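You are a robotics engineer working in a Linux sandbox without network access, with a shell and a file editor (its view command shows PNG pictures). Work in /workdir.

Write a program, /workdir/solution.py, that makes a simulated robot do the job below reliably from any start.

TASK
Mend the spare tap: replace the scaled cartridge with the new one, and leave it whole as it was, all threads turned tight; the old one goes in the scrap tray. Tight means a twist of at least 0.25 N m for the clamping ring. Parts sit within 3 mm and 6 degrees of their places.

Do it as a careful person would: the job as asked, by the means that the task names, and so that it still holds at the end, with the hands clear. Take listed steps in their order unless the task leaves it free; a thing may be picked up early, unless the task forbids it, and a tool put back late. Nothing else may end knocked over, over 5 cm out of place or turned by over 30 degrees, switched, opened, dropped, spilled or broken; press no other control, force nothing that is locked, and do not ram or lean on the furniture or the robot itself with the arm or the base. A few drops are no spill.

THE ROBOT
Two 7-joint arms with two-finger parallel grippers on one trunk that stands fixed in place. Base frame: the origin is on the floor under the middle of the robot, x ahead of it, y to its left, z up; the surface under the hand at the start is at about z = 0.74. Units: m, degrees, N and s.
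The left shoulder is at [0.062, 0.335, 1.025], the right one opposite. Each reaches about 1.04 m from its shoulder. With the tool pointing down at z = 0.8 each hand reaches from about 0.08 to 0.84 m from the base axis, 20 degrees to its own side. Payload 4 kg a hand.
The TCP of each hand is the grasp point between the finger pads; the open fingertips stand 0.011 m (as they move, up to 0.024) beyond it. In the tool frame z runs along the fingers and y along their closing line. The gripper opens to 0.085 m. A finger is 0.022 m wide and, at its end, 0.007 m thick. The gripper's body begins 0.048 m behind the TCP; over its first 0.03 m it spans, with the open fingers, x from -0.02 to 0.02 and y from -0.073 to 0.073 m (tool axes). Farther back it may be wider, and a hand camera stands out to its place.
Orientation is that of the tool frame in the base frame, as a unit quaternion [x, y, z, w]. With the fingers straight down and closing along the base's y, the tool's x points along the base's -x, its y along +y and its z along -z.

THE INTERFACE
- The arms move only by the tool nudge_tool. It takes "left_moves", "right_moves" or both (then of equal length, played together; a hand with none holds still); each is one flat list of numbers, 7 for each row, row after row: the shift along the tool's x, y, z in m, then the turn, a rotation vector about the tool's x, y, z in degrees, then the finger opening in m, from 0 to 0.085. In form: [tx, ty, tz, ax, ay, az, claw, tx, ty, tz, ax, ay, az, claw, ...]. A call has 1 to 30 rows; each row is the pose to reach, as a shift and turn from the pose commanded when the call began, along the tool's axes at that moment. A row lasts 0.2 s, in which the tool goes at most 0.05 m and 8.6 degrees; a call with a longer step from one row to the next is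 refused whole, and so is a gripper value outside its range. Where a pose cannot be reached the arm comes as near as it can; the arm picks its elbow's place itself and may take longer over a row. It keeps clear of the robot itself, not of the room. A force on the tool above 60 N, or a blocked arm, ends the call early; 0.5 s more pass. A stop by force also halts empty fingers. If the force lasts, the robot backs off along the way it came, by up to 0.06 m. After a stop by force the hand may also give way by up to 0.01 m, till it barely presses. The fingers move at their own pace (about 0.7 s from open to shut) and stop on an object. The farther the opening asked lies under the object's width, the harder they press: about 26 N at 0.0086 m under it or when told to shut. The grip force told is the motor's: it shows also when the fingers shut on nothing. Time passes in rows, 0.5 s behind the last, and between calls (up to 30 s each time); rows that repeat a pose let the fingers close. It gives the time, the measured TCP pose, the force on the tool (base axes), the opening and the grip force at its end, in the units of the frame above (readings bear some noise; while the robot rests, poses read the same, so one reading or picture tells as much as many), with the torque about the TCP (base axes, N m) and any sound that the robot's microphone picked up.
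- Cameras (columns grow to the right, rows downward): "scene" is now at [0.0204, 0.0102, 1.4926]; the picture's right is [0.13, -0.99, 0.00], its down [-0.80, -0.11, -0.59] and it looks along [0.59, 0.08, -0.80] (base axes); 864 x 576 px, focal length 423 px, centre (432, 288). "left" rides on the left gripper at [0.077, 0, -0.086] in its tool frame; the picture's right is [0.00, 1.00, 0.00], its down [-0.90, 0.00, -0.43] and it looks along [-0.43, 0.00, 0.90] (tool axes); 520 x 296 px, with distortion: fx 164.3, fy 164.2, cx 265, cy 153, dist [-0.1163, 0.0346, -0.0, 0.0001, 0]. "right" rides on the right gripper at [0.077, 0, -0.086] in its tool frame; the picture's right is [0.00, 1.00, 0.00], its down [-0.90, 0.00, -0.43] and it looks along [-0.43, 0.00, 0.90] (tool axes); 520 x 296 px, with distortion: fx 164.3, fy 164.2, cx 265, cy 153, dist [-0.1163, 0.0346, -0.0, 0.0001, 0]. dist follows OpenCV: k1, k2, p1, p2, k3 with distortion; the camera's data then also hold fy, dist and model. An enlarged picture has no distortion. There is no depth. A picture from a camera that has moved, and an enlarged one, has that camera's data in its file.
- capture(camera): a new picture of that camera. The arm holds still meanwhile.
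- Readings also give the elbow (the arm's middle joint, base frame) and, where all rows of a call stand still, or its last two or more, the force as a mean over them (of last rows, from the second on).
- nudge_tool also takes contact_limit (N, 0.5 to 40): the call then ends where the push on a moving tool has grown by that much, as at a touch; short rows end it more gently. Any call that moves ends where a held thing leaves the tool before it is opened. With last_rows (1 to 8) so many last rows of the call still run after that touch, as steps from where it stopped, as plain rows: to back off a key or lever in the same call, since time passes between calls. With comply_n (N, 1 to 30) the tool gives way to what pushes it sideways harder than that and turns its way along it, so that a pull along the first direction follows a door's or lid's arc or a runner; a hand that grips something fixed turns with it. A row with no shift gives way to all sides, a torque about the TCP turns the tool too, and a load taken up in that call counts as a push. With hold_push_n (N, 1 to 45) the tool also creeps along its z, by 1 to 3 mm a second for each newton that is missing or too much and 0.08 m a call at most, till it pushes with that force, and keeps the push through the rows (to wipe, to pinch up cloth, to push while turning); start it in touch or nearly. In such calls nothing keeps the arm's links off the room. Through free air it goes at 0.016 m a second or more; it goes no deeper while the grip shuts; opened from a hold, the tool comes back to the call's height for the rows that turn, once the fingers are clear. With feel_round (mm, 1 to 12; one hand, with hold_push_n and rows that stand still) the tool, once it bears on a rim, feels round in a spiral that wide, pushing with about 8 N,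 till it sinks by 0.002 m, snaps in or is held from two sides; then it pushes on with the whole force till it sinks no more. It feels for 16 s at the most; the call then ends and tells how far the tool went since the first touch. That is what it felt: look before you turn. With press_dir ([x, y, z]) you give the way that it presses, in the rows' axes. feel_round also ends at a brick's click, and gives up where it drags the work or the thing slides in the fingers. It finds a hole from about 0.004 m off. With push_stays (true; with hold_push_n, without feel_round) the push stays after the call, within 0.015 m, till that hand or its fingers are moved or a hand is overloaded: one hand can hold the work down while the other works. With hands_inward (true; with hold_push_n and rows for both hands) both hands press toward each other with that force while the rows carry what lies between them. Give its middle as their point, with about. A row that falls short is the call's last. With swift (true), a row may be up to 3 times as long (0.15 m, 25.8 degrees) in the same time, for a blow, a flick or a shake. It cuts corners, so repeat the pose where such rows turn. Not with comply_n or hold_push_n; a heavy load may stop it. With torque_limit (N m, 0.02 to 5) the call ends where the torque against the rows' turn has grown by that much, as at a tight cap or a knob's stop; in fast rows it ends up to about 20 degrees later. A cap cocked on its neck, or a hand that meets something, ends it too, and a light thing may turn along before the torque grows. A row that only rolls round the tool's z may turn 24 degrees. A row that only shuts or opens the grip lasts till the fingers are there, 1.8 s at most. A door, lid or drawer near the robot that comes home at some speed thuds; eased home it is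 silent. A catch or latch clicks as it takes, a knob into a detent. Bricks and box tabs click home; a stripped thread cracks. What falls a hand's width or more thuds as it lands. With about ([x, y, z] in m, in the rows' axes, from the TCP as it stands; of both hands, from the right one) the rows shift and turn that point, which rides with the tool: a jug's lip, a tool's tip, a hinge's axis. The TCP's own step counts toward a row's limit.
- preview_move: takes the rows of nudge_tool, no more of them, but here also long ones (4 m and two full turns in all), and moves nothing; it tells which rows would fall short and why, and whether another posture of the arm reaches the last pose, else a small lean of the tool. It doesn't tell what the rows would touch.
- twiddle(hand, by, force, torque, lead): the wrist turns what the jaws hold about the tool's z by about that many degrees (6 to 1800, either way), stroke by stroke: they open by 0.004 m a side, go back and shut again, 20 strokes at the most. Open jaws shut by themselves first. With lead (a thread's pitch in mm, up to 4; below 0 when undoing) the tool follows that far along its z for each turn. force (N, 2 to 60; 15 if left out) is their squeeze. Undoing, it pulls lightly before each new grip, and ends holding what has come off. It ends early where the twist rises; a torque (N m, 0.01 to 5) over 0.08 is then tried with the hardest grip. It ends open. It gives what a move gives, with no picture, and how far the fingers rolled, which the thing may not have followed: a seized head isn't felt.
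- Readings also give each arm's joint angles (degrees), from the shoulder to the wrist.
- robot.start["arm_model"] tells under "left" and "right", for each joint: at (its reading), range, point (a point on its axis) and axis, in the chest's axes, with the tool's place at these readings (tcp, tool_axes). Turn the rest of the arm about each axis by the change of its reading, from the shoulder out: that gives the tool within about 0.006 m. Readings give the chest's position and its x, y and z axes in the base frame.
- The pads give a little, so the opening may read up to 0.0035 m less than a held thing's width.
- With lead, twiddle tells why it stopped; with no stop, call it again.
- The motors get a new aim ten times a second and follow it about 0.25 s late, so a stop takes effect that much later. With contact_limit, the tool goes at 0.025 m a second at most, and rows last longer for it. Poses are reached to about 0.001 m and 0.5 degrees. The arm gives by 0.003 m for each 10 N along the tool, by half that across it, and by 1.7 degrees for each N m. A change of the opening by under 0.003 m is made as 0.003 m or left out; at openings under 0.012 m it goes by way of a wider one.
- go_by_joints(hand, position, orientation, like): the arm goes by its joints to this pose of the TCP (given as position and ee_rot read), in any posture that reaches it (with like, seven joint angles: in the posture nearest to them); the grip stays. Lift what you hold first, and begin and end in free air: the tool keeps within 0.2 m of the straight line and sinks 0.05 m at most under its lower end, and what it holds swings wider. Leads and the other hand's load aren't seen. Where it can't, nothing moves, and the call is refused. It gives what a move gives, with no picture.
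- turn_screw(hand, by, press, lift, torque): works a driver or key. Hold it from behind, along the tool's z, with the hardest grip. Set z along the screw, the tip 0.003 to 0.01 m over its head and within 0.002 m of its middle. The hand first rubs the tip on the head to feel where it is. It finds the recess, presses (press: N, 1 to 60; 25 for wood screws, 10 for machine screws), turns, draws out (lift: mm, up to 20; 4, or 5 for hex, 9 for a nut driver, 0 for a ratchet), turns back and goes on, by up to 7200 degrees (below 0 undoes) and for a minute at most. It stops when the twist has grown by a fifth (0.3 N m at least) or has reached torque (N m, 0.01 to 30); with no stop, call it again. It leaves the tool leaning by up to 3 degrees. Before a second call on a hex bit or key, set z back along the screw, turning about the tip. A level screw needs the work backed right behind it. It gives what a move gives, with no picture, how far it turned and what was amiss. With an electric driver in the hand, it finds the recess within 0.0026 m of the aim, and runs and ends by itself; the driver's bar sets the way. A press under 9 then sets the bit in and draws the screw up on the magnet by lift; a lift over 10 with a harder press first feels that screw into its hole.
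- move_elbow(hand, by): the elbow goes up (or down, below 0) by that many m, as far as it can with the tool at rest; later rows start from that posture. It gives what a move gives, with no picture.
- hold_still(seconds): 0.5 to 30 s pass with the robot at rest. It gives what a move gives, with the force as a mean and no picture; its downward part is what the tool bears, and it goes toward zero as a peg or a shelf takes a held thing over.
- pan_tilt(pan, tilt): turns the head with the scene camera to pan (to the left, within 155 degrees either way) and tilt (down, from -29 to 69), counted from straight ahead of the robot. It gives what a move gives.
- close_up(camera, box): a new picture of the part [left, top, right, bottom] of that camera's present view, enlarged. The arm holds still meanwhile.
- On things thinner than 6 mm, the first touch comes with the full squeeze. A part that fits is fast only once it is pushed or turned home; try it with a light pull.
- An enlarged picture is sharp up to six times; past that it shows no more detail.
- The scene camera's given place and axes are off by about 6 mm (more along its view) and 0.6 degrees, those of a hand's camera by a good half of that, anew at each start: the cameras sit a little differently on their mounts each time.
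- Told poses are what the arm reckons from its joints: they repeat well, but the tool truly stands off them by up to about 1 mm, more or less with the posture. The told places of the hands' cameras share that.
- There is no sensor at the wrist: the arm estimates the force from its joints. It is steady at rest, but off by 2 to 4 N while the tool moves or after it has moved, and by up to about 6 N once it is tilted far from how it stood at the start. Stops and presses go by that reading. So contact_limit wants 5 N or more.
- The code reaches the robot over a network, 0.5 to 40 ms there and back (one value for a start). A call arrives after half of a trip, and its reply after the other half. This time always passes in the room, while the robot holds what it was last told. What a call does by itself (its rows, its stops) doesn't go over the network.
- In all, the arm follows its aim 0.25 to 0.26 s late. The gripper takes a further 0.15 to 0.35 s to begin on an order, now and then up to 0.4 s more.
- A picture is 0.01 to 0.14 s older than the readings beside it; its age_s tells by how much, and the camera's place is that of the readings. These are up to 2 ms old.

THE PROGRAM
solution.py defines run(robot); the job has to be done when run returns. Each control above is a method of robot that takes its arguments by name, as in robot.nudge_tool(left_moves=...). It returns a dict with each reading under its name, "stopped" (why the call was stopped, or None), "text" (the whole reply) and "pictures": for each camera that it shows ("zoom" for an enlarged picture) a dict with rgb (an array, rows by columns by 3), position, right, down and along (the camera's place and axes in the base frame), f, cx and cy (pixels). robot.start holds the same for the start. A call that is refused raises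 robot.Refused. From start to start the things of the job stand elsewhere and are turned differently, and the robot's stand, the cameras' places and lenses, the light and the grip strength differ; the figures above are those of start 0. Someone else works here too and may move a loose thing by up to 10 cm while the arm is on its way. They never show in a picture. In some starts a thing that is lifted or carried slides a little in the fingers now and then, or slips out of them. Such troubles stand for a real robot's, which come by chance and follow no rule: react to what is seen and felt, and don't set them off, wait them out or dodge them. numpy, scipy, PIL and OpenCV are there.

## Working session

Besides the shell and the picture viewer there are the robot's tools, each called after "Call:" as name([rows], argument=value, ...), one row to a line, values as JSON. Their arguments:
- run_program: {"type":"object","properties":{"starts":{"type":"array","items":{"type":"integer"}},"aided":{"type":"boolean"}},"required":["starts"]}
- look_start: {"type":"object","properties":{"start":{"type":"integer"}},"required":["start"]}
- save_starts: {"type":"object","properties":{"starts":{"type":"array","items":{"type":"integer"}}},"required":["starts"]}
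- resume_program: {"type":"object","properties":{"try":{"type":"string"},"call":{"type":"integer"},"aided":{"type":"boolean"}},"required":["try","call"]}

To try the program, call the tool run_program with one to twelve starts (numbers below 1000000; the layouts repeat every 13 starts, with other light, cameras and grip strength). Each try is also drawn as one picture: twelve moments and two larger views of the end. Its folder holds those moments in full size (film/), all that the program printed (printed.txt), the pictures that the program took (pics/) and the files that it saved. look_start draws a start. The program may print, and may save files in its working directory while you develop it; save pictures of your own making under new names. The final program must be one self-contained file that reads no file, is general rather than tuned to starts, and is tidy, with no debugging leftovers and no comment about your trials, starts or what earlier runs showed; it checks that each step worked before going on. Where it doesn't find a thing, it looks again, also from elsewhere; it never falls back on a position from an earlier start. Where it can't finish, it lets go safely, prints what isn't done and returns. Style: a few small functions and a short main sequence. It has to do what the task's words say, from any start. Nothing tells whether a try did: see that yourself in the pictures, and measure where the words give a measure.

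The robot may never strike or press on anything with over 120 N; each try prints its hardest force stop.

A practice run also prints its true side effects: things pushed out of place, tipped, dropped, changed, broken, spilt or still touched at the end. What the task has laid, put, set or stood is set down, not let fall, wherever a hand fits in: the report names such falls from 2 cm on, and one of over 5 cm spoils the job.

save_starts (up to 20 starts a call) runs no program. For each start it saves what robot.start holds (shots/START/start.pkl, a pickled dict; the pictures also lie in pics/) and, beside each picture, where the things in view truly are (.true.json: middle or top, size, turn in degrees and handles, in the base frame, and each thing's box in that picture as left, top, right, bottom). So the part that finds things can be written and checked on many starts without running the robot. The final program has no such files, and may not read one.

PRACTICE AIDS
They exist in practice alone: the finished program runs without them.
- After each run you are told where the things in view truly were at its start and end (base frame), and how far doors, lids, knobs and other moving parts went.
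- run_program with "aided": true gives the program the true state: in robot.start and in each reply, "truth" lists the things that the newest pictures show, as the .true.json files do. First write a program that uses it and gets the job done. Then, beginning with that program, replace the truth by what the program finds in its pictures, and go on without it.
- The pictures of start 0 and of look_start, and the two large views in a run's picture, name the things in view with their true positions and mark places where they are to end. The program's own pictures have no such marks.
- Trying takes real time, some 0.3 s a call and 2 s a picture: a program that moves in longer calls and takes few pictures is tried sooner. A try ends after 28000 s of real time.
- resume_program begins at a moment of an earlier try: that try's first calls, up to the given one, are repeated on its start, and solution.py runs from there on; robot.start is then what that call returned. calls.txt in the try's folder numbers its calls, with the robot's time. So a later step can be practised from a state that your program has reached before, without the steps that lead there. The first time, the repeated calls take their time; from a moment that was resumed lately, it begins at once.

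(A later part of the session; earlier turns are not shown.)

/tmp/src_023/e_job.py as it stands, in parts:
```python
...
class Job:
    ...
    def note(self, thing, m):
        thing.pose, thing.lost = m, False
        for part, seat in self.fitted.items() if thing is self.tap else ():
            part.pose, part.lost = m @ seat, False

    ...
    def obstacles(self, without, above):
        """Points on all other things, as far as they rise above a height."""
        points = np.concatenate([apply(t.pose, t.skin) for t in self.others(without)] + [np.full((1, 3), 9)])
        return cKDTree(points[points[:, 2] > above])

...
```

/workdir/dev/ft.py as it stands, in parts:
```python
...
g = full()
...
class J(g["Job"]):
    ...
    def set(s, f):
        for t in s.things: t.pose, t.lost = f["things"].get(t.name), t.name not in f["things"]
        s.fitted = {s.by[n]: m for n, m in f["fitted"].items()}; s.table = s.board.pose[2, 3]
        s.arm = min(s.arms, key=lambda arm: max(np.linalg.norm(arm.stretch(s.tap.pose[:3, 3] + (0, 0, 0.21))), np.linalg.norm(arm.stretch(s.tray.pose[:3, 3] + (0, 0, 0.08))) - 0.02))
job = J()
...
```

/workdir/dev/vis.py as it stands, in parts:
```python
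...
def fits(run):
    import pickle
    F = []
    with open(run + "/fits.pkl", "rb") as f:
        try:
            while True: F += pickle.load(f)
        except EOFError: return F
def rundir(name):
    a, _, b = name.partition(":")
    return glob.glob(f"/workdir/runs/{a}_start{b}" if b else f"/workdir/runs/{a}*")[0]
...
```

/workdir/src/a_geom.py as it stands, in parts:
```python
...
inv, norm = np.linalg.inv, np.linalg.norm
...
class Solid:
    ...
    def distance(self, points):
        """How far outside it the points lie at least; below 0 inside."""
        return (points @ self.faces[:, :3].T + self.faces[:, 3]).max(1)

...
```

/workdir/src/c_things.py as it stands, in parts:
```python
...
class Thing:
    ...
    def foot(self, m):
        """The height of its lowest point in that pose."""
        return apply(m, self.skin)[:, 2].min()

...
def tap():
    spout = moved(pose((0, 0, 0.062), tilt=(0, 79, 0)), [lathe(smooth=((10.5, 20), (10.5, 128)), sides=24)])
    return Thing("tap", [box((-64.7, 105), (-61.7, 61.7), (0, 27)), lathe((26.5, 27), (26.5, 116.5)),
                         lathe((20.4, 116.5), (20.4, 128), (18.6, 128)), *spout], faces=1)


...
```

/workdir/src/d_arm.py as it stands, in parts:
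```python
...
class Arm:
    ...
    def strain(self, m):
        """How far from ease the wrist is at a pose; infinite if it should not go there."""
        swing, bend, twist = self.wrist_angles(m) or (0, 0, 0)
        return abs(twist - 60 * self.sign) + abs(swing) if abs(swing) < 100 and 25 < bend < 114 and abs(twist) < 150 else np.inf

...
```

```bash
cd /workdir && cat src/h_steps.py src/z_dev.py
```

```text
# ------------------------------------------------------------------ the steps

PITCH, THREAD, STROKE = 0.0015, 1110, 155


def take_off(job, part):
    """Pull a part off the tap and stand it on the table."""
    arm = job.arm
    if not arm.part:
        if part.lost and part not in job.fitted:
            search(job, part)
        if not job.on_axis(part):
            return
        pick(job, part, *lay_ready(job, part))
    if part in job.fitted:
        del job.fitted[part]
        arm.move(up(0.02) @ arm.pose, 0.006)
    park(job, arm)


def stroke_start(job, wrist):
    """Open the fingers, roll back to that wrist angle and take the ring again, on the tap's axis."""
    arm, ring = job.arm, job.ring
    arm.grip(ring.width + 0.014)
    arm.roll(wrist - arm.wrist)
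    confirm(job, look_at(job, arm, job.tap), job.tap)
    goal = arm.over(ring.pose[:3, 3] + (0, 0, fingertips(ring.width) + 0.002), heading_of(arm.pose))
    for _ in range(3):
        if norm(arm.pose[:3, 3] - goal[:3, 3]) > 0.0007:
            arm.move(goal)
    arm.grip(0)
    if abs(arm.read("width") - ring.width) > 0.003:
        raise Mishap("the fingers missed the ring")


def turn_ring(job, angle, **options):
    """Roll the hand with the ring. Gives how far it went and whether something stopped it."""
    arm, ring = job.arm, job.ring
    start = heading_of(arm.pose)
    stopped = arm.roll(angle, **options)
    turned = (start - heading_of(arm.pose) + 15 * np.sign(angle)) % (360 * np.sign(angle)) - 15 * np.sign(angle)
    height = np.clip(job.fitted[ring][2, 3] - turned / 360 * PITCH, ring.seat, ring.seat + THREAD / 360 * PITCH)
    job.fitted[ring] = up(height)
    log(f"turned {turned:.0f} stopped {stopped} ring z {height - ring.seat:.4f}")  #dev
    return turned, stopped


def unscrew(job, ring):
    """Undo the ring till it lifts freely; it stays in the hand."""
    arm, undone = job.arm, 0
    if ring not in job.fitted:
        return
    pick(job, ring, *lay_ready(job, ring))
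    arm.part = None
    while undone < 2.5 * THREAD:
        arm.move(up(0.0015) @ arm.pose)
        undone -= turn_ring(job, -STROKE - arm.wrist)[0]
        if undone > THREAD + 20:
            arm.part, arm.hold = ring, inv(arm.pose) @ job.tap.pose @ job.fitted.pop(ring)
            if not arm.feel(up(0.008) @ arm.pose):
                return
            note_fitted(job, ring, THREAD / 360 * PITCH)
        stroke_start(job, STROKE)
    raise Stuck("the clamping ring does not come off")


def tray_spot(job):
    """An arm that reaches into the tray, and the spot nearest to the tray's middle that it reaches."""
    spots = apply(job.tray.pose, np.array(sorted(grid(*[np.linspace(-0.024, 0.024, 9)] * 2), key=norm)) + (0, 0, 0.004))
    for arm, spot in itertools.product([job.arm, *job.arms], spots):
        if norm(arm.stretch(spot + (0, 0, 0.115))) < 0.728:
            return arm, spot
    raise Stuck("the scrap tray is out of reach")


def scrap(job, part):
    """Set the old cartridge down in the tray."""
    for thing in (job.tray, part):
        if thing.lost and thing not in job.fitted:
            search(job, thing)
    arm, spot = tray_spot(job)
    if arm is not job.arm:
        take_off(job, part)
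    if not arm.part:
        if job.in_tray(part) and not best_grip(job, job.arms, part, any_grips(part)):
            return
        pick(job, part, *lay_ready(job, part, taker=arm))
    job.fitted.pop(part, None)
    travel(job, arm, pose(spot + (0, 0, 0.04), heading_of(part.pose)) @ inv(arm.hold))
    confirm(job, look_at(job, arm, job.tray), job.tray, 0.024)
    other, spot = tray_spot(job)
    if other is not arm:
        raise Mishap("the tray is out of this hand's reach")
    set_down(job, arm, pose(spot, heading_of(part.pose)))
    confirm(job, look_at(job, arm, part), part)
    if not job.in_tray(part):
        raise Mishap(f"the {part.name} is not in the tray")


def sight(job, arm):
    """With a part over the tap, measure how it sits in the hand and where the tap is."""
    part, picture = arm.part, look_at(job, arm, job.tap)
    pads = arm.pose @ up(0.012)
    guesses = [changed(part.pose, np.array([0, 0, z, 0, tilt, 0]), pads) for z in (0, 4, 8) for tilt in (0, 10, -10)]
    match, m = judge(job, [picture], part, guesses, 0.003, IN_HAND, frame=pads)
    log_hold(arm, m)  #dev
    if match > SEEN:
        part.pose, arm.hold = m, inv(arm.pose) @ m
    confirm(job, picture, job.tap)
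    return match > SEEN


def put_on(job, part, proud):
    """Lower a part onto the tap till it rests, at most so far above its seat; it stays in the hand."""
    arm, tap = job.arm, job.tap

    def hand(height):
        heading = heading_of(part.pose if part is job.ring else tap.pose)
        return pose(apply(tap.pose, np.array([0, 0, part.seat + height])), heading) @ inv(arm.hold)

    def too_high():
        log(f"put_on {part.name} high {arm.pose[2, 3] - hand(0)[2, 3]:.4f} off {arm.pose[:2, 3] - hand(0)[:2, 3]}")  #dev
        return arm.pose[2, 3] - hand(0)[2, 3] > proud

    if tap.lost:
        search(job, tap)
    if not arm.part:
        pick(job, part, *lay_ready(job, part, None if part is job.ring else tap.pose))
    travel(job, arm, hand(part.entry + 0.014))
    if not sight(job, arm) or tilt_of(arm.hold @ FLIP) > 6:
        park(job, arm)
        part.lost = True
        raise Mishap(f"the {part.name} sat askew in the hand")
    arm.line_up(hand(part.entry + 0.003))
    arm.feel(hand(-0.003))
    if too_high():
        arm.stay(2, hold_push_n=10, feel_round=3)
    if too_high():
        park(job, arm)
        part.lost = True
        raise Mishap(f"the {part.name} did not go on")


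def note_fitted(job, part, height=0.0):
    job.fitted[part] = up(part.seat + height)
    job.note(job.tap, job.tap.pose)


def insert(job, part):
    put_on(job, part, 0.004)
    job.arm.let_go()
    note_fitted(job, part)


def press_on(job, part, opening):
    """Put a push-fit part on, and press on its top with the fingertips till it snaps home."""
    arm, job.snapped = job.arm, False
    put_on(job, part, 0.006)
    arm.let_go()
    top = apply(job.tap.pose, np.array([0, 0, part.seat + part.skin[:, 2].max() + fingertips(opening)]))
    hand = arm.over(top, heading_of(arm.pose))
    arm.grip(opening)
    arm.move(up(0.012) @ hand)
    arm.feel(up(-0.003) @ hand)
    for force in (33, 45):
        log(f"press {part.name} high {arm.pose[2, 3] - hand[2, 3]:.4f} snapped {job.snapped}")  #dev
        arm.stay(6, hold_push_n=force)
        if job.snapped:
            break
    arm.move(up(0.049) @ arm.pose, 0.05)
    if not job.snapped:
        raise Mishap(f"the {part.name} did not snap home")
    note_fitted(job, part)


def twists(arm, count):
    """The torques read while the hand turns on clockwise in very small steps."""
    for _ in range(count):
        arm.roll(1.5)
        yield arm.read("wrist_torque")[2]


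def tighten(arm, idle):
    """Turn on while the ring resists. Tells whether it bears a twist well above the one asked for."""
    felt = []
    for twist in twists(arm, 20):
        felt.append(twist - idle)
        if felt[-1] > 0.62 or len(felt) > 3 and not 0.1 < np.mean(felt[-3:]) < 0.35:
            break
    return felt[-1] > 0.62 or np.mean(felt[-3:]) >= 0.35


def turn_till_tight(job, ring):
    """Screw the ring down, slowly for the last part. Tells whether it got tight."""
    arm, idle = job.arm, None
    for _ in range(2 * THREAD // 270):
        stroke_start(job, -STROKE)
        arm.move(up(-0.0025) @ arm.pose)
        if idle is None:
            idle = np.mean(list(twists(arm, 4)))
            log(f"idle {idle:.2f} grip {arm.read('gripper_force')}")  #dev
        for _ in range(4):
            left, fast = STROKE - arm.wrist, (job.fitted[ring][2, 3] - ring.seat) / PITCH * 360 - 150
            if left < 25:
                break
            _, stopped = turn_ring(job, min(left, fast) if fast > 25 else left, step=20 if fast > 25 else 6, torque_limit=0.3)
            if stopped and tighten(arm, idle):
                return True
    return False


def screw_on(job, ring):
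    if ring in job.fitted:
        pick(job, ring, *lay_ready(job, ring))
    else:
        put_on(job, ring, 0.0085)
        note_fitted(job, ring, THREAD / 360 * PITCH)
    tight = turn_till_tight(job, ring)
    job.arm.let_go()
    log(f"tight {tight} ring z {job.fitted[ring][2, 3] - ring.seat:.4f}")  #dev
    if not tight or job.fitted[ring][2, 3] > ring.seat + 0.001:
        unscrew(job, ring)
        take_off(job, ring)
        raise Mishap("the ring's thread did not take")
    note_fitted(job, ring)


def inspect(job):
    """See the tap whole, with the lever where it was."""
    arm, lever = job.arm, job.lever
    if job.tap.lost:
        search(job, job.tap)
    arm.opening = WIDE
    travel(job, arm, arm.over(apply(job.tap.pose, np.array([0, 0, 0.21])), heading_of(job.tap.pose)))
    picture = look_at(job, arm, job.tap)
    confirm(job, picture, job.tap)
    seat = lever.pose
    confirm(job, picture, lever)
    log(f"lever off {lever.pose[:3, 3] - seat[:3, 3]} {angle_between(lever.pose, seat):.1f}")  #dev
    if norm(lever.pose[:3, 3] - seat[:3, 3]) > 0.003 or angle_between(lever.pose, seat) > 6:
        raise Stuck("the lever does not sit as it did")


# ------------------------------------------------------------------ the job

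def loosen(job):
    """Open a hand that is shut on something fixed."""
    if job.busy and not job.busy.part and not job.busy.opening:
        job.busy.let_go()


def attempt(job, step, *details):
    for _ in range(6):
        try:
            return step(job, *details)
        except (Mishap, job.robot.Refused) as mishap:
            print(f"Trying again: {mishap}.")
            log_mishap(job, mishap)  #dev
            loosen(job)
    raise Stuck("it went wrong too often")


def withdraw(job):
    """Set down what is still held, and take the hand away."""
    loosen(job)
    if job.busy and job.busy.part:
        park(job, job.busy)
    if job.busy:
        rest(job, job.busy)


def run(robot):
    robot = Spy(robot)  #dev
    job = Job(robot)
    if TORTURE: return torture(job)  #dev
    steps = {"find the things": (survey,),
             "measure the tap": (measure_tap,),
             "stand the new cartridge ready": (lay_ready, job.new),
             "pull off the lever": (take_off, job.lever),
             "pull off the shroud": (take_off, job.shroud),
             "undo the clamping ring": (unscrew, job.ring),
             "lay the ring aside": (take_off, job.ring),
             "put the scaled cartridge in the tray": (scrap, job.old),
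             "put in the new cartridge": (insert, job.new),
             "screw the ring tight": (screw_on, job.ring),
             "press on the shroud": (press_on, job.shroud, 0.03),
             "press on the lever": (press_on, job.lever, 0.0),
             "check the tap": (inspect,)}
    try:
        for name in list(steps):
            log_step(job, steps[name])  #dev
            attempt(job, *steps[name])
            del steps[name]
        print("The tap is mended.")
    except Stuck as reason:
        print(f"Stopped: {reason}. Not done: {'; '.join(steps)}.")
    try:
        attempt(job, withdraw)
    except Stuck as reason:
        print(f"The hand could not be cleared: {reason}.")
    log_end(job)  #dev


# ---- development logging
import time, pickle, traceback
np.set_printoptions(precision=4, suppress=True, linewidth=170)
LOG, FITS, STATE = [], [], {"truth": {}, "t": 0, "calls": 0, "t0": time.time(), "pic": 0}
NAMES = {"lever": "mixer lever", "shroud": "domed shroud", "tap": "spare tap"}
def log(text, loud=False):
    line = f"{STATE['calls']:4d} {STATE['t']:6.1f} {text}"
    with open("log.txt", "a") as f: f.write(line + "\n")
    if loud: print(line)
class Spy:
    def __init__(s, robot): s._r = robot
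    def __getattr__(s, name):
        a = getattr(s._r, name)
        if name in ("start", "Refused"): return a
        def call(**kw):
            r = a(**kw); STATE["calls"] += 1; STATE["t"] = r.get("time", STATE["t"])
            if "pictures" in r and r["pictures"]:
                STATE["pic"] = STATE["calls"] + 1
                STATE["truth"] = {t["name"]: t for t in r.get("truth", [])}
            return r
        return call
def log_move(arm, goal, options):
    r = arm.job.reply; m = arm.pose
    extra = [l[:100] for l in r["text"].split("\n") if not l.startswith(("left_", "right_", "chest", "head", "time")) and "joints allow" not in l]
    err = (m[:3, 3] - goal[:3, 3]) * 1000 if goal[2, 3] > 0.1 else ""
    log(f"   {arm.side[0]} p={m[:3, 3]} h={heading_of(m):.1f} tilt={180 - tilt_of(m):.1f} err={err if isinstance(err, str) else err.round(1)} F={arm.read('wrist_force')} Tz={arm.read('wrist_torque')[2]} w={arm.read('width')} wr={arm.wrist:.0f} q56={arm.read('joint angles')[4]:.0f},{arm.read('joint angles')[5]:.0f} {options or ''} {extra or ''}")
def log_fit(job, pictures, thing, match, m, share, args=None):
    picture = pictures[-1]
    t = STATE["truth"].get(NAMES.get(thing.name, thing.name)); text = ""
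    if t and "centre" in t:
        solids = thing.solids
        pts = apply(m, np.concatenate([s.corners for s in solids])); mid = (pts.min(0) + pts.max(0)) / 2
        if thing.name == "tap": mid = apply(m, np.array([0.033, 0, 0.064]))
        text = f"TRUE {t['centre']} yaw {t.get('yaw')} tilt {t.get('tilt')} err={((mid - t['centre']) * 1000).round(1)}"
    log(f"FIT {len(FITS)} {thing.name} match={match:.2f} col={share:.2f} p={m[:3, 3]} h={heading_of(m):.1f} tilt={tilt_of(m):.1f} {text}")
    if thing.name == "tap": log("TRUTH " + "; ".join(f"{n[:7]} {v.get('centre')} y{v.get('yaw')} t{v.get('tilt')}" for n, v in STATE["truth"].items() if n in ("clamping ring", "new cartridge")))
    pts, *_ = picture.outline(job.shape(thing), m)
    FITS.append(dict(name=thing.name, match=match, pose=m, camera=picture.camera, call=picture.call, told=picture.told, all=STATE["truth"], px=picture.pixels(pts).astype(np.complex64), truth=t,
                     fitted={p.name: s for p, s in job.fitted.items()}, hands=[(a.pose, a.read("width"), a.part and a.part.name) for a in job.arms]))
    FITS[-1].update(views=[(p.call, p.camera, p.pixels(p.outline(job.shape(thing), m)[0]).astype(np.complex64), p.holder) for p in pictures], things={t.name: t.pose for t in job.things if not t.lost})
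    with open("fits.pkl", "ab") as f: pickle.dump(FITS[-1:], f)
    FITS[-1] = dict(match=match, pose=m, name=thing.name)
def log_pads(arm, picture, pads, match, m):
    d = inv(arm.pose) @ m
    log(f"FIT {len(FITS)} PADS {arm.side} match={match:.2f} shift {(d[:3, 3] * 1000).round(2)} turn {Rotation.from_matrix(d[:3, :3]).as_rotvec(degrees=True).round(2)}")
    FITS.append(dict(name="pads", match=match, pose=m, camera=picture.camera, call=picture.call, told=picture.told, px=picture.pixels(picture.outline(pads, m)[0]), hands=[(arm.pose, 0.085, None)], args=None, fitted={}))
    with open("fits.pkl", "ab") as f: pickle.dump(FITS[-1:], f)
def log_lug(job, pictures, thing, m, lug):
    log(f"LUG {[round(float(np.mean([p.colour(thing.colour, apply(m @ pose(heading=h), lug)).mean() for p in pictures])), 2) for h in range(0, 360, 90)]} heading {heading_of(m):.1f} TRUE {STATE['truth'].get(thing.name, {}).get('yaw')}-90")
def log_find(job, pictures, thing, place, found):
    t = STATE["truth"].get(NAMES.get(thing.name, thing.name)); m = found[1]
    log(f"FOUND {thing.name} views {len(pictures)} at {place} match {found[0]:.2f} " + ("" if m is None else f"{apply(m, thing.middle)} tilt {tilt_of(m):.0f}") + (f" TRUE {t['centre']} tilt {t.get('tilt')}" if t else ""))
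    with open("finds.pkl", "ab") as f: pickle.dump([dict(name=thing.name, place=place, found=found, truth=t, all=STATE["truth"], call=STATE["calls"], views=[(p.call, p.camera, None, p.holder) for p in pictures],
        fitted={p.name: s for p, s in job.fitted.items()}, things={t.name: t.pose for t in job.things if not t.lost})], f)
def log_hold(arm, m):
    d = inv(arm.pose) @ m @ inv(arm.hold); new = inv(arm.pose) @ m
    log(f"HOLD {arm.part.name} shift {((new[:3, 3] - arm.hold[:3, 3]) * 1000).round(1)} turn {Rotation.from_matrix(d[:3, :3]).as_rotvec(degrees=True).round(1)} now {(new[:3, 3] * 1000).round(1)}")
def log_step(job, step):
    log(f"STEP {step[0].__name__} {step[1].name if len(step) > 1 else ''} real {time.time() - STATE['t0']:.0f}")
def log_mishap(job, mishap):
    log(f"MISHAP {mishap}", True)
def log_end(job):
    log(f"END real {time.time() - STATE['t0']:.0f}", True)
def log_changes(job, before, now, change):
    im = (np.exp(now) - 20).clip(0, 255).astype(np.uint8)[..., ::-1].copy(); im[..., 2][change > 0] = 255
    cv2.imwrite(f"change_{STATE['calls']}.jpg", im)
DROP = 0
def inject(job, arm, poses):
    """practice only: open the fingers on the way, to practise finding and righting a fallen part"""
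    if "rng" not in STATE:
        STATE["rng"], STATE["dropped"] = np.random.default_rng(int(job.robot.start["pictures"]["scene"]["rgb"].sum()) + SEED), []
    rng = STATE["rng"]
    if not arm.part or len(poses) < 8 or arm.part.name in STATE["dropped"] or rng.random() >= DROP or (ONLY and ONLY not in arm.part.name): return
    STATE["dropped"].append(arm.part.name)
    k = min(int(rng.integers(2, 8)), len(poses) - 3); held, part = arm.opening, arm.part
    poses = list(poses[:k + 4])
    if rng.random() < TILT:
        poses = poses[:k + 1]; top = up(0.04) @ poses[-1]; a = rng.uniform(0, 2 * np.pi); t = rng.uniform(30, 60)
        poses += [up(0.02) @ poses[-1]] + [changed(top, np.array([0, 0, 0, s * np.cos(a), s * np.sin(a), 0])) for s in np.linspace(0, t, 10)]
        k = len(poses); poses += [poses[-1]] * 4
    rows = [inv(poses[0]) @ m for m in poses[1:]]
    moves = [float(v) for i, m in enumerate(rows) for v in (*m[:3, 3], *Rotation.from_matrix(m[:3, :3]).as_rotvec(degrees=True), 0.0 if i < k - 1 else arm.held_width + 0.012)]
    job.reply = job.robot.nudge_tool(**{f"{arm.side}_moves": moves})
    part.pose, part.lost = arm.pose @ arm.hold, True
    arm.grip(arm.held_width + 0.02)
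    raise Mishap(f"INJECTED drop of the {part.name}")
SEED, ONLY, TILT = 0, "", 0

TORTURE = "22221"
def true_now(job, part):
    job.robot.capture(camera="scene"); t = STATE["truth"].get(NAMES.get(part.name, part.name), {})
    return f"{t.get('centre')} yaw {t.get('yaw')} tilt {t.get('tilt')}"
def drop(job, part, rng):
    arm = job.arm
    if part is job.ring and part in job.fitted: unscrew(job, part)
    if not arm.part: pick(job, part, *lay_ready(job, part))
    if part in job.fitted: del job.fitted[part]; arm.move(up(0.02) @ arm.pose, 0.006)
    a = rng.uniform(np.pi * 0.45, np.pi * 1.55); way = np.array([np.cos(a), np.sin(a), 0]); r = rng.uniform(0.0, 0.11)
    top = job.tap.pose[:3, 3] + (0, 0, 0.185 if part not in (job.old, job.new) else 0.145)
    start = pose(top + way * (r - 0.025), heading_of(part.pose)) @ inv(arm.hold)
    if arm.strain(start) == np.inf: start = arm.over(start[:3, 3])
    travel(job, arm, start)
    speed = rng.uniform(0.008, 0.025); tilt = rng.normal(0, 3, 3) * (1, 1, 0) * (rng.random() < 0.6)
    rows = [inv(arm.pose) @ changed(arm.pose, np.array([*(way * speed * k * 1000), *(tilt.clip(-5, 5) * k)])) for k in range(1, 5)]
    moves = [float(v) for i, m in enumerate(rows) for v in (*m[:3, 3], *Rotation.from_matrix(m[:3, :3]).as_rotvec(degrees=True), arm.held_width + 0.012)]
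    job.reply = job.robot.nudge_tool(**{f"{arm.side}_moves": moves})
    part.pose, part.lost = arm.pose @ arm.hold, True
    arm.grip(arm.held_width + 0.02)
def torture(job):
    rng = np.random.default_rng(int(job.robot.start["pictures"]["scene"]["rgb"].sum()) + SEED)
    attempt(job, survey); attempt(job, measure_tap); attempt(job, lay_ready, job.new)
    for part, count in zip(job.parts, TORTURE):
        try:
            for n in range(int(count)):
                attempt(job, drop, part, rng); rest(job, job.arm); t0 = STATE["t"]
                log(f"DROPPED {part.name} {true_now(job, part)}", True)
                attempt(job, lay_ready, part)
                log(f"READY {part.name} after {STATE['t'] - t0:.0f} s at {part.place()} tilt {tilt_of(part.pose):.0f}; true {true_now(job, part)}", True)
            if part is job.ring: attempt(job, unscrew, part)
            if part is job.old: attempt(job, scrap, part)
            elif part is not job.new:
                if not job.arm.part and not job.on_axis(part): attempt(job, lambda job: pick(job, part, *lay_ready(job, part)))
                attempt(job, take_off, part)
        except Stuck as reason:
            log(f"FAILED {part.name}: {reason}; true {true_now(job, part)}", True)
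            if job.busy: job.busy.let_go()
            part.lost = True
    log_end(job)
```

```bash
cd /workdir && ls runs | tail -8; for s in 40 42 43 45 46 47; do echo == $s; grep -E "DROPPED|READY|FAILED|MISHAP" runs/024_start$s/log.txt | cut -c1-200 | head -24; done; cat dev/ft.py dev/gt.py dev/lg.sh
```

```text
023_start46
023_start47
024_start40
024_start42
024_start43
024_start45
024_start46
024_start47
== 40
  73  130.4 DROPPED lever [0.493, 0.062, 0.761] yaw -8.0 tilt 0
 106  206.2 READY lever after 76 s at [0.4124 0.1239 0.7527] tilt 0; true [0.411, 0.123, 0.753] yaw 0.0 tilt 0
 117  229.7 DROPPED lever [0.497, 0.08, 0.761] yaw 27.0 tilt 0
 128  242.5 READY lever after 13 s at [0.4976 0.081  0.7607] tilt 0; true [0.497, 0.08, 0.761] yaw 27.0 tilt 0
 142  297.8 FAILED shroud: no hand can get at the shroud; true [0.593, 0.06, 0.878] yaw 0.0 tilt 0
 145  303.2 FAILED clamping ring: no hand can get at the clamping ring; true None yaw None tilt None
 156  320.1 MISHAP the scaled cartridge slipped out of the hand
 378  874.0 MISHAP the arm did not get there
 579 1363.2 MISHAP the arm did not get there
 696 1690.3 MISHAP the arm did not get there
1060 2504.0 MISHAP the arm did not get there
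1215 2941.4 MISHAP the arm did not get there
1216 2941.4 FAILED scaled cartridge: it went wrong too often; true [0.58, 0.067, 0.875] yaw 1.0 tilt 0
1230 2967.4 DROPPED new cartridge [0.449, 0.019, 0.758] yaw -83.0 tilt 90
1348 3164.7 READY new cartridge after 197 s at [0.4129 0.0059 0.7753] tilt 0; true [0.412, 0.005, 0.775] yaw 20.0 tilt 0
== 42
  40   71.7 DROPPED lever [0.573, 0.061, 0.761] yaw -109.0 tilt 0
  75  152.7 READY lever after 81 s at [0.4609 0.0009 0.7535] tilt 0; true [0.461, 0.001, 0.753] yaw 180.0 tilt 0
  86  177.3 DROPPED lever [0.373, -0.118, 0.753] yaw -108.0 tilt 0
  97  190.0 READY lever after 13 s at [ 0.3748 -0.1179  0.7535] tilt 0; true [0.373, -0.118, 0.753] yaw -108.0 tilt 0
 108  213.8 FAILED shroud: no hand can get at the shroud; true [0.643, -0.04, 0.878] yaw 0.0 tilt 0
 111  219.0 FAILED clamping ring: no hand can get at the clamping ring; true None yaw None tilt None
 121  235.1 MISHAP the arm met something on its way
 122  238.1 MISHAP the arm met something on its way
 123  241.0 MISHAP the arm met something on its way
 124  243.9 MISHAP the arm met something on its way
 125  246.6 MISHAP the arm met something on its way
 127  249.3 MISHAP the scaled cartridge slipped out of the hand
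 128  249.3 FAILED scaled cartridge: it went wrong too often; true [0.59, -0.013, 0.875] yaw 1.0 tilt 0
 141  271.5 DROPPED new cartridge [0.498, -0.077, 0.77] yaw 87.0 tilt 118
 216  395.1 MISHAP the fingers missed the new cartridge
 345  621.2 READY new cartridge after 350 s at [0.4645 0.1204 0.7761] tilt 0; true [0.464, 0.12, 0.775] yaw 130.0 tilt 0
== 43
  71  130.0 DROPPED lever [0.297, -0.004, 0.753] yaw 88.0 tilt 180
 112  207.5 MISHAP the arm did not get there
 115  216.5 MISHAP the arm did not get there
 119  223.5 MISHAP the arm did not get there
 122  228.5 MISHAP the arm did not get there
 125  232.9 MISHAP the arm did not get there
 128  237.1 MISHAP the arm did not get there
 129  237.1 FAILED lever: it went wrong too often; true [0.418, 0.158, 0.828] yaw -20.0 tilt 168
 132  239.3 FAILED shroud: no hand can get at the shroud; true [0.593, 0.06, 0.878] yaw 0.0 tilt 0
 135  244.8 FAILED clamping ring: no hand can get at the clamping ring; true None yaw None tilt None
 141  258.5 MISHAP the arm did not get there
 144  261.3 MISHAP the arm did not get there
 147  264.0 MISHAP the arm did not get there
 150  266.8 MISHAP the arm did not get there
 153  269.6 MISHAP the arm did not get there
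 156  272.3 MISHAP the arm did not get there
 157  272.3 FAILED scaled cartridge: it went wrong too often; true None yaw None tilt None
 162  277.8 MISHAP the arm did not get there
 165  280.5 MISHAP the arm did not get there
 168  283.2 MISHAP the arm did not get there
 171  285.9 MISHAP the arm did not get there
 174  288.6 MISHAP the arm did not get there
 177  291.4 MISHAP the arm did not get there
 178  291.4 FAILED new cartridge: it went wrong too often; true [0.412, -0.06, 0.775] yaw -35.0 tilt 0
== 45
  48   79.3 DROPPED lever [0.356, -0.201, 0.757] yaw 75.0 tilt 90
  87  149.2 MISHAP the fingers missed the lever
 105  180.3 MISHAP the fingers missed the lever
 123  211.1 MISHAP the fingers missed the lever
 141  241.2 MISHAP the fingers missed the lever
 159  271.7 MISHAP the fingers missed the lever
 177  302.2 MISHAP the fingers missed the lever
 178  302.2 FAILED lever: it went wrong too often; true [0.376, -0.122, 0.757] yaw -9.0 tilt 90
 181  303.9 FAILED shroud: no hand can get at the shroud; true [0.593, -0.09, 0.878] yaw 0.0 tilt 0
 184  308.6 FAILED clamping ring: no hand can get at the clamping ring; true None yaw None tilt None
 195  325.7 MISHAP the scaled cartridge slipped out of the hand
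 320  664.9 MISHAP the arm did not get there
 445 1001.7 MISHAP the arm did not get there
 570 1333.0 MISHAP the arm did not get there
 697 1675.9 MISHAP the arm did not get there
 813 1991.5 MISHAP the arm did not get there
 814 1991.5 FAILED scaled cartridge: it went wrong too often; true [0.574, -0.09, 0.875] yaw 2.0 tilt 0
 819 1999.7 MISHAP the new cartridge is not where it was
 869 2070.7 MISHAP the new cartridge is not where it was
 927 2155.9 DROPPED new cartridge [0.703, -0.157, 0.765] yaw 96.0 tilt 90
1089 2438.8 READY new cartridge after 283 s at [0.3623 0.1237 0.7766] tilt 0; true [0.361, 0.124, 0.775] yaw 161.0 tilt 0
== 46
  39   76.5 DROPPED lever [0.507, -0.044, 0.753] yaw -177.0 tilt 176
  58  116.8 MISHAP the lever slipped out of the hand
 101  205.3 MISHAP the fingers missed the lever
 119  238.6 MISHAP the fingers missed the lever
 137  272.0 MISHAP the fingers missed the lever
 156  306.8 MISHAP the fingers missed the lever
 174  339.4 MISHAP the fingers missed the lever
 175  339.4 FAILED lever: it went wrong too often; true [0.423, -0.081, 0.757] yaw -53.0 tilt 90
 178  341.3 FAILED shroud: no hand can get at the shroud; true [0.643, 0.01, 0.878] yaw 0.0 tilt 0
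 181  346.0 FAILED clamping ring: no hand can get at the clamping ring; true None yaw None tilt None
 191  363.0 MISHAP the arm met something on its way
 193  367.6 MISHAP the scaled cartridge slipped out of the hand
 328  730.1 FAILED scaled cartridge: the scaled cartridge was not found; true [0.577, 0.042, 0.875] yaw 21.0 tilt 0
 342  760.3 DROPPED new cartridge [0.631, -0.105, 0.765] yaw -89.0 tilt 90
 373  828.4 FAILED new cartridge: no hand can get at the new cartridge; true [0.631, -0.105, 0.765] yaw -89.0 tilt 90
== 47
  62  118.0 DROPPED lever [0.773, -0.024, 0.761] yaw 128.0 tilt 180
 189  466.4 MISHAP the fingers missed the lever
 207  503.3 MISHAP the fingers missed the lever
 225  539.7 MISHAP the fingers missed the lever
 244  577.8 MISHAP the fingers missed the lever
 262  614.6 MISHAP the fingers missed the lever
 280  651.2 MISHAP the fingers missed the lever
 281  651.2 FAILED lever: it went wrong too often; true [0.436, -0.133, 0.757] yaw 112.0 tilt 90
 284  652.9 FAILED shroud: no hand can get at the shroud; true [0.643, 0.01, 0.878] yaw 0.0 tilt 0
 287  658.0 FAILED clamping ring: no hand can get at the clamping ring; true None yaw None tilt None
 297  675.5 MISHAP the arm met something on its way
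 298  678.5 MISHAP the arm met something on its way
 299  681.1 MISHAP the arm met something on its way
 300  683.8 MISHAP the arm met something on its way
 301  686.6 MISHAP the arm met something on its way
 302  689.5 MISHAP the arm met something on its way
 303  689.5 FAILED scaled cartridge: it went wrong too often; true [0.591, -0.007, 0.875] yaw 3.0 tilt 0
 316  710.1 DROPPED new cartridge [0.662, 0.106, 0.767] yaw -68.0 tilt 90
 421  902.4 MISHAP the new cartridge did not get down to its place
 424  906.0 MISHAP the new cartridge did not get down to its place
 427  909.4 MISHAP the new cartridge did not get down to its place
 430  912.9 MISHAP the new cartridge did not get down to its place
 433  916.4 MISHAP the new cartridge did not get down to its place
 436  919.9 MISHAP the new cartridge did not get down to its place
"""offline job state + pictures from logs"""
from vis import *
import time, pickle, re
g = full()
for n in ("log", "log_fit", "log_lug"): g[n] = lambda *a, **k: None
class A(g["Arm"]):
    def __init__(s, job, side):
        s.job, s.side, s.sign = job, side, 1 if side == "left" else -1
        s.shoulder = np.array([0.06, 0.33 * s.sign, 1.025]); s.part = None; s.mount = g["pose"]((0.077, 0, -0.086))
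class J(g["Job"]):
    def __init__(s):
        G = g; s.table = 0.74
        s.board, s.tap, s.tray, s.leaflet = G["board"](), G["tap"](), G["tray"](), G["leaflet"]()
        s.lever, s.shroud, s.ring = G["lever"](), G["shroud"](), G["ring"]()
        s.old, s.new = G["cartridge"]("scaled cartridge", os.environ.get("OLD", "plain")), G["cartridge"]("new cartridge", "blue")
        s.parts = [s.lever, s.shroud, s.ring, s.old, s.new]; s.things = [s.board, s.tap, s.tray, s.leaflet, *s.parts]
        s.by = {t.name: t for t in s.things}; s.arms = [A(s, "left"), A(s, "right")]; s.busy = None
    def set(s, f):
        for t in s.things: t.pose, t.lost = f["things"].get(t.name), t.name not in f["things"]
        s.fitted = {s.by[n]: m for n, m in f["fitted"].items()}; s.table = s.board.pose[2, 3]
        s.arm = min(s.arms, key=lambda arm: max(np.linalg.norm(arm.stretch(s.tap.pose[:3, 3] + (0, 0, 0.21))), np.linalg.norm(arm.stretch(s.tray.pose[:3, 3] + (0, 0, 0.08))) - 0.02))
job = J()
def pic(run, f):
    p = g["Picture"](load(picfile(run, f["call"] - 1))); p.camera = f["camera"]
    h = min(f["hands"], key=lambda h: np.linalg.norm(h[0][:3, 3] - f["camera"][:3, 3]))
    p.hand = p.screens = g["moved"](h[0], g["hand_shape"](round(max(h[1], 0), 3))[0][:-2])
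    return p
def pics(run, f):
    out = []
    for call, camera, _, (hand, width) in f["views"]:
        p = g["Picture"](load(picfile(run, call - 1))); p.camera = camera
        p.hand = p.screens = g["moved"](hand, g["hand_shape"](round(max(width, 0), 3))[0][:-2]); out.append(p)
        for part in job.parts:
            if not part.lost and not job.on_axis(part): p.blank(g["apply"](part.pose, part.skin))
    return out
def finds(run):
    F = []
    with open(run + "/finds.pkl", "rb") as f:
        try:
            while True: F += pickle.load(f)
        except EOFError: return F
def best_at(run, c):
    L = [l.split() for l in open(run + "/log.txt") if " FIT " in l]
    c0 = max(int(l[0]) for l in L if int(l[0]) <= int(c))
    L = [(float(re.search(r"match=([-0-9.]+)", " ".join(l))[1]) * (float(re.search(r"col=([-0-9.]+)", " ".join(l))[1]) > 0.15), l[3]) for l in L if int(l[0]) == c0]
    return fits(run)[int(max(L)[1])]
from ft import *
ims = []
for a in sys.argv[1:]:
    r, s, c = a.split(":"); run = rundir(f"{r}:{s}"); f = best_at(run, c); job.set(f); part = job.by[f["name"]]; job.note(part, f["pose"])
    t0 = time.time(); G = list(g["any_grips"](part)); t1 = time.time()
    ch = g["best_grip"](job, job.arms, part, G); t2 = time.time()
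    text = f"{a} {part.name[:8]} tilt {g['tilt_of'](part.pose):.0f} n={len(G)} {t1 - t0:.1f}+{t2 - t1:.1f}s"
    p = pic(run, f); p.screens = []; items = [(part.solids, part.pose)]
    if ch:
        arm, grip, w, o = ch; hand = part.pose @ grip; price, att = g["landing"](part, grip, w)
        arm.part, arm.hold, arm.held_width = part, np.linalg.inv(grip), w
        try: spot = g["free_spot"](job, arm, att)[:3, 3]
        except Exception as e: spot = e
        arm.part = None
        ob = job.obstacles(part, part.foot(part.pose) + 0.004).data
        text += f" {arm.side} w={w} o={o:.3f} lean {180 - g['tilt_of'](hand):.0f} room {20 - g['crowding'](ob, hand, w, o) / 8:.1f} tips {g['apply'](grip, np.array([0, 0, g['fingertips'](w)])) * 1000} -> tilt {g['tilt_of'](att):.0f} lean {180 - g['tilt_of'](att @ grip):.0f} at {spot}"
        items.append((g["hand_shape"](round(w, 3))[0][0:6:3], hand))
    print(text, flush=True)
    im = draw(g, p, items, 1, gain=1.1); ims.append(cv2.resize(im, (520, int(520 * im.shape[0] / im.shape[1]))))
sheet(ims, 3)
#!/bin/bash
# lg.sh run start fromcall tocall
awk -v a=$3 -v b=$4 '$1>=a && $1<=b' /workdir/runs/$1_start$2/log.txt | grep -v TRUTH | sed 's/  */ /g; s/stopped in row/row/; s/the force on the tool changed by as much as wa/touch/; s/contact_limit/cl/; s/clamping //; s/ cartridge//' | cut -c1-${W:-200}
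```

```bash
cd /workdir/dev && cat > t1.py <<'E'
from ft import *
run = rundir("024:42"); F = fits(run); f = [f for f in F if f["name"] == "tap" and "lever" not in f["fitted"]]
print(len(f))
f = [f for f in F if f["name"] == "lever"][-1]; job.set(f); job.note(job.tap, job.tap.pose)
part = job.shroud; print(list(t.name for t in job.fitted))
G = g["top_grips"](part)
ob = job.obstacles(part, part.foot(part.pose) + 0.004).data
beside = ob[np.min([s.distance(g["apply"](np.linalg.inv(part.pose), ob)) for s in part.solids], 0) > 0.002]
for grip, w, p in G[:4]:
    hand = part.pose @ grip
    print(job.arm.strain(hand), g["crowding"](ob, hand, w, w + 0.02), [round(g["room"](part.solids, s @ part.pose, beside), 4) for s in g["way_out"](hand)])
E
OMP_NUM_THREADS=1 python3 t1.py; W=230 ./lg.sh 024 45 48 106 | grep -v "FIT" | head -80
```

```text
1
['scaled cartridge', 'clamping ring', 'shroud']
176.258843430949 132.89373596582848 [np.float64(0.005), np.float64(-0.01), np.float64(-0.012), np.float64(-0.002), np.float64(0.02), np.float64(0.02)]
146.258843430949 132.89373596582848 [np.float64(0.005), np.float64(-0.01), np.float64(-0.012), np.float64(-0.002), np.float64(0.02), np.float64(0.02)]
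116.25884343094899 132.89373596582848 [np.float64(0.005), np.float64(-0.01), np.float64(-0.012), np.float64(-0.002), np.float64(0.02), np.float64(0.02)]
86.25884343094903 132.89373596582803 [np.float64(0.005), np.float64(-0.01), np.float64(-0.012), np.float64(-0.002), np.float64(0.02), np.float64(0.02)]
 48 79.3 DROPPED lever [0.356, -0.201, 0.757] yaw 75.0 tilt 90
 49 79.3 CHANGE [ 0.3618 -0.1807 0.7561] 0.68
 50 82.5 r p=[ 0.3626 -0.2567 0.9756] h=89.9 tilt=0.2 err=[ 0.8 0.5 -0.5] F=[-0.3, -0.3, -1.2] Tz=-0.08 w=0.0853 wr=-76 q56=0,60 
 53 86.3 r p=[ 0.3616 -0.0734 0.9755] h=89.8 tilt=0.2 err=[-0.2 0.1 -0.6] F=[1.8, 2.1, 0.7] Tz=0.0 w=0.0853 wr=-46 q56=3,63 
 56 90.1 r p=[ 0.269 -0.1272 0.9765] h=150.5 tilt=0.2 err=[ 0. -0.1 0.4] F=[1.2, 1.9, -1.5] Tz=-0.03 w=0.0853 wr=-105 q56=1,60 
 58 91.1 FOUND lever views 3 at [ 0.3618 -0.1807 0.7561] match 0.49 [ 0.3573 -0.2016 0.7628] tilt 90 TRUE [0.356, -0.201, 0.757] tilt 90
 59 99.0 r p=[ 0.3668 -0.158 0.8144] h=163.5 tilt=15.0 err=[ 0.4 -1.1 0.4] F=[1.5, 1.5, 0.9] Tz=-0.17 w=0.064 wr=-109 q56=21,49 
 62 101.1 r p=[ 0.3663 -0.1575 0.8089] h=163.5 tilt=14.8 err=[-0.5 -0.3 -0.3] F=[0.1, -0.3, 0.7] Tz=0.01 w=0.064 wr=-108 q56=21,48 
 63 103.4 r p=[ 0.3642 -0.166 0.7755] h=163.5 tilt=14.9 err=[ 0.1 -0.1 0.1] F=[0.9, 2.1, 1.2] Tz=-0.11 w=0.064 wr=-106 q56=24,42 {'cl': 8} 
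 64 105.3 r p=[ 0.3652 -0.1653 0.7813] h=163.9 tilt=15.8 err= F=[0.7, 1.2, 12.5] Tz=-0.12 w=0.0464 wr=-106 q56=24,44 
 65 108.3 r p=[ 0.3673 -0.1547 0.8192] h=164.0 tilt=14.9 err=[-1.2 -1.2 -5.4] F=[1.7, -1.5, -0.8] Tz=-0.13 w=0.046 wr=-108 q56=21,50 {'cl': 10} 
 66 112.5 r p=[ 0.415 -0.1277 0.8114] h=80.1 tilt=15.7 err=[ 0. -0.4 0.3] F=[1.3, 1.3, -1.8] Tz=0.07 w=0.046 wr=-64 q56=-10,55 
 67 114.9 r p=[ 0.4149 -0.1275 0.7832] h=80.2 tilt=15.9 err=[-0.1 -0.2 10.1] F=[0.9, 2.3, 0.8] Tz=0.12 w=0.046 wr=-64 q56=-10,51 {'cl': 6} ['row 9 (right hand): touchs asked; the commanded ']
 67 114.9 set down lever high 0.0021
 68 117.0 r p=[ 0.4148 -0.1273 0.7822] h=80.2 tilt=15.9 err= F=[0.3, 2.5, 0.4] Tz=0.1 w=0.066 wr=-64 q56=-10,51 
 69 117.9 r p=[ 0.4267 -0.1297 0.826 ] h=80.2 tilt=15.9 err=[-0.3 -0.5 0.5] F=[-0.5, 1.7, 2.0] Tz=0.0 w=0.066 wr=-64 q56=-9,58 
 70 122.1 r p=[ 0.3586 -0.33 1.0844] h=59.9 tilt=0.2 err=[-1.4 -0. -0.6] F=[1.2, 0.6, 0.0] Tz=-0.07 w=0.066 wr=-60 q56=0,80 
 71 122.1 CHANGE [ 0.4058 -0.1287 0.7561] 0.68
 72 125.4 r p=[ 0.4067 -0.2048 0.976 ] h=89.7 tilt=0.2 err=[ 0.9 0.4 -0.1] F=[0.0, 1.4, 2.0] Tz=-0.02 w=0.0848 wr=-70 q56=0,62 
 75 129.2 r p=[ 0.4053 -0.0217 0.9761] h=90.2 tilt=0.2 err=[-0.5 -0.2 0. ] F=[-0.4, 0.1, 0.6] Tz=-0.02 w=0.0848 wr=-47 q56=2,67 
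 78 133.0 r p=[ 0.3124 -0.0747 0.9764] h=150.0 tilt=0.2 err=[-0.6 0.4 0.3] F=[1.1, 1.4, 1.7] Tz=-0.09 w=0.0848 wr=-100 q56=4,61 
 80 134.0 FOUND lever views 3 at [ 0.4058 -0.1287 0.7561] match 0.49 [ 0.3777 -0.1237 0.7628] tilt 90 TRUE [0.376, -0.123, 0.757] tilt 90
 81 142.7 r p=[ 0.41 -0.1251 0.8152] h=80.2 tilt=0.5 err=[ 0.4 0.5 -0.7] F=[1.1, 0.8, 1.2] Tz=-0.1 w=0.064 wr=-52 q56=-2,36 
 84 144.7 r p=[ 0.4097 -0.1253 0.8113] h=79.6 tilt=0.2 err=[ 0.2 -0.6 0.4] F=[0.7, 0.3, 0.6] Tz=-0.06 w=0.064 wr=-51 q56=-1,34 
 85 147.2 r p=[ 0.4086 -0.124 0.7834] h=79.7 tilt=0.2 err=[-0.9 0.5 7.5] F=[1.3, 1.0, 2.3] Tz=-0.07 w=0.064 wr=-51 q56=-1,30 {'cl': 8} ['row 9 (right hand): touchs asked; the commanded ']
 86 148.3 r p=[ 0.4096 -0.124 0.783 ] h=79.7 tilt=0.2 err= F=[1.3, 0.6, 1.1] Tz=0.02 w=0.084 wr=-51 q56=-1,30 
 87 149.2 r p=[ 0.4095 -0.1245 0.8279] h=79.7 tilt=0.4 err=[-0.2 -0.4 -0.1] F=[1.4, -1.0, 1.6] Tz=-0.1 w=0.084 wr=-50 q56=-1,37 
 87 149.2 MISHAP the fingers missed the lever
 88 153.4 r p=[ 0.3601 -0.3305 1.0842] h=60.0 tilt=0.2 err=[ 0.1 -0.5 -0.8] F=[2.3, 3.4, 2.2] Tz=-0.07 w=0.084 wr=-60 q56=0,81 
 89 153.4 CHANGE [ 0.4058 -0.1287 0.7561] 0.67
 90 156.3 r p=[ 0.4059 -0.205 0.9761] h=90.2 tilt=0.4 err=[0.1 0.2 0. ] F=[0.9, 1.3, 2.2] Tz=0.04 w=0.084 wr=-71 q56=-0,62 
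 93 160.1 r p=[ 0.4058 -0.0214 0.9756] h=90.0 tilt=0.3 err=[ 0. 0.1 -0.5] F=[0.1, 0.4, -0.2] Tz=-0.07 w=0.084 wr=-48 q56=1,67 
 96 163.8 r p=[ 0.3129 -0.0746 0.9762] h=150.0 tilt=0.2 err=[-0.1 0.5 0.1] F=[0.1, 0.4, -0.1] Tz=-0.14 w=0.084 wr=-101 q56=4,61 
 98 164.9 FOUND lever views 3 at [ 0.4058 -0.1287 0.7561] match 0.47 [ 0.3777 -0.1237 0.7628] tilt 90 TRUE [0.376, -0.123, 0.757] tilt 90
 99 173.8 r p=[ 0.4099 -0.1268 0.8148] h=79.9 tilt=0.2 err=[ 0.3 -1.1 -1.1] F=[0.9, 3.1, 1.7] Tz=0.01 w=0.064 wr=-52 q56=-2,35 
 102 175.8 r p=[ 0.4088 -0.1246 0.8103] h=79.0 tilt=0.2 err=[-0.5 -0. -0.6] F=[0.1, 2.1, 1.3] Tz=-0.03 w=0.064 wr=-51 q56=-2,34 
 103 178.2 r p=[ 0.41 -0.1249 0.7838] h=79.0 tilt=0.4 err=[ 0.7 -0.5 7.9] F=[2.6, 3.4, 2.3] Tz=-0.16 w=0.064 wr=-52 q56=-3,30 {'cl': 8} ['row 9 (right hand): touchs asked; the commanded ']
 104 179.4 r p=[ 0.4093 -0.1248 0.7825] h=79.0 tilt=0.4 err= F=[1.2, 2.2, 0.3] Tz=-0.1 w=0.084 wr=-52 q56=-3,30 
 105 180.3 r p=[ 0.4094 -0.1245 0.8287] h=79.0 tilt=0.5 err=[0.1 0.6 1.2] F=[1.2, 2.7, 1.7] Tz=-0.08 w=0.084 wr=-51 q56=-2,37 
 105 180.3 MISHAP the fingers missed the lever
 106 184.4 r p=[ 0.3621 -0.3303 1.085 ] h=60.2 tilt=0.2 err=[ 2.1 -0.3 0. ] F=[1.1, 0.0, 0.4] Tz=-0.07 w=0.084 wr=-60 q56=0,81 
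```

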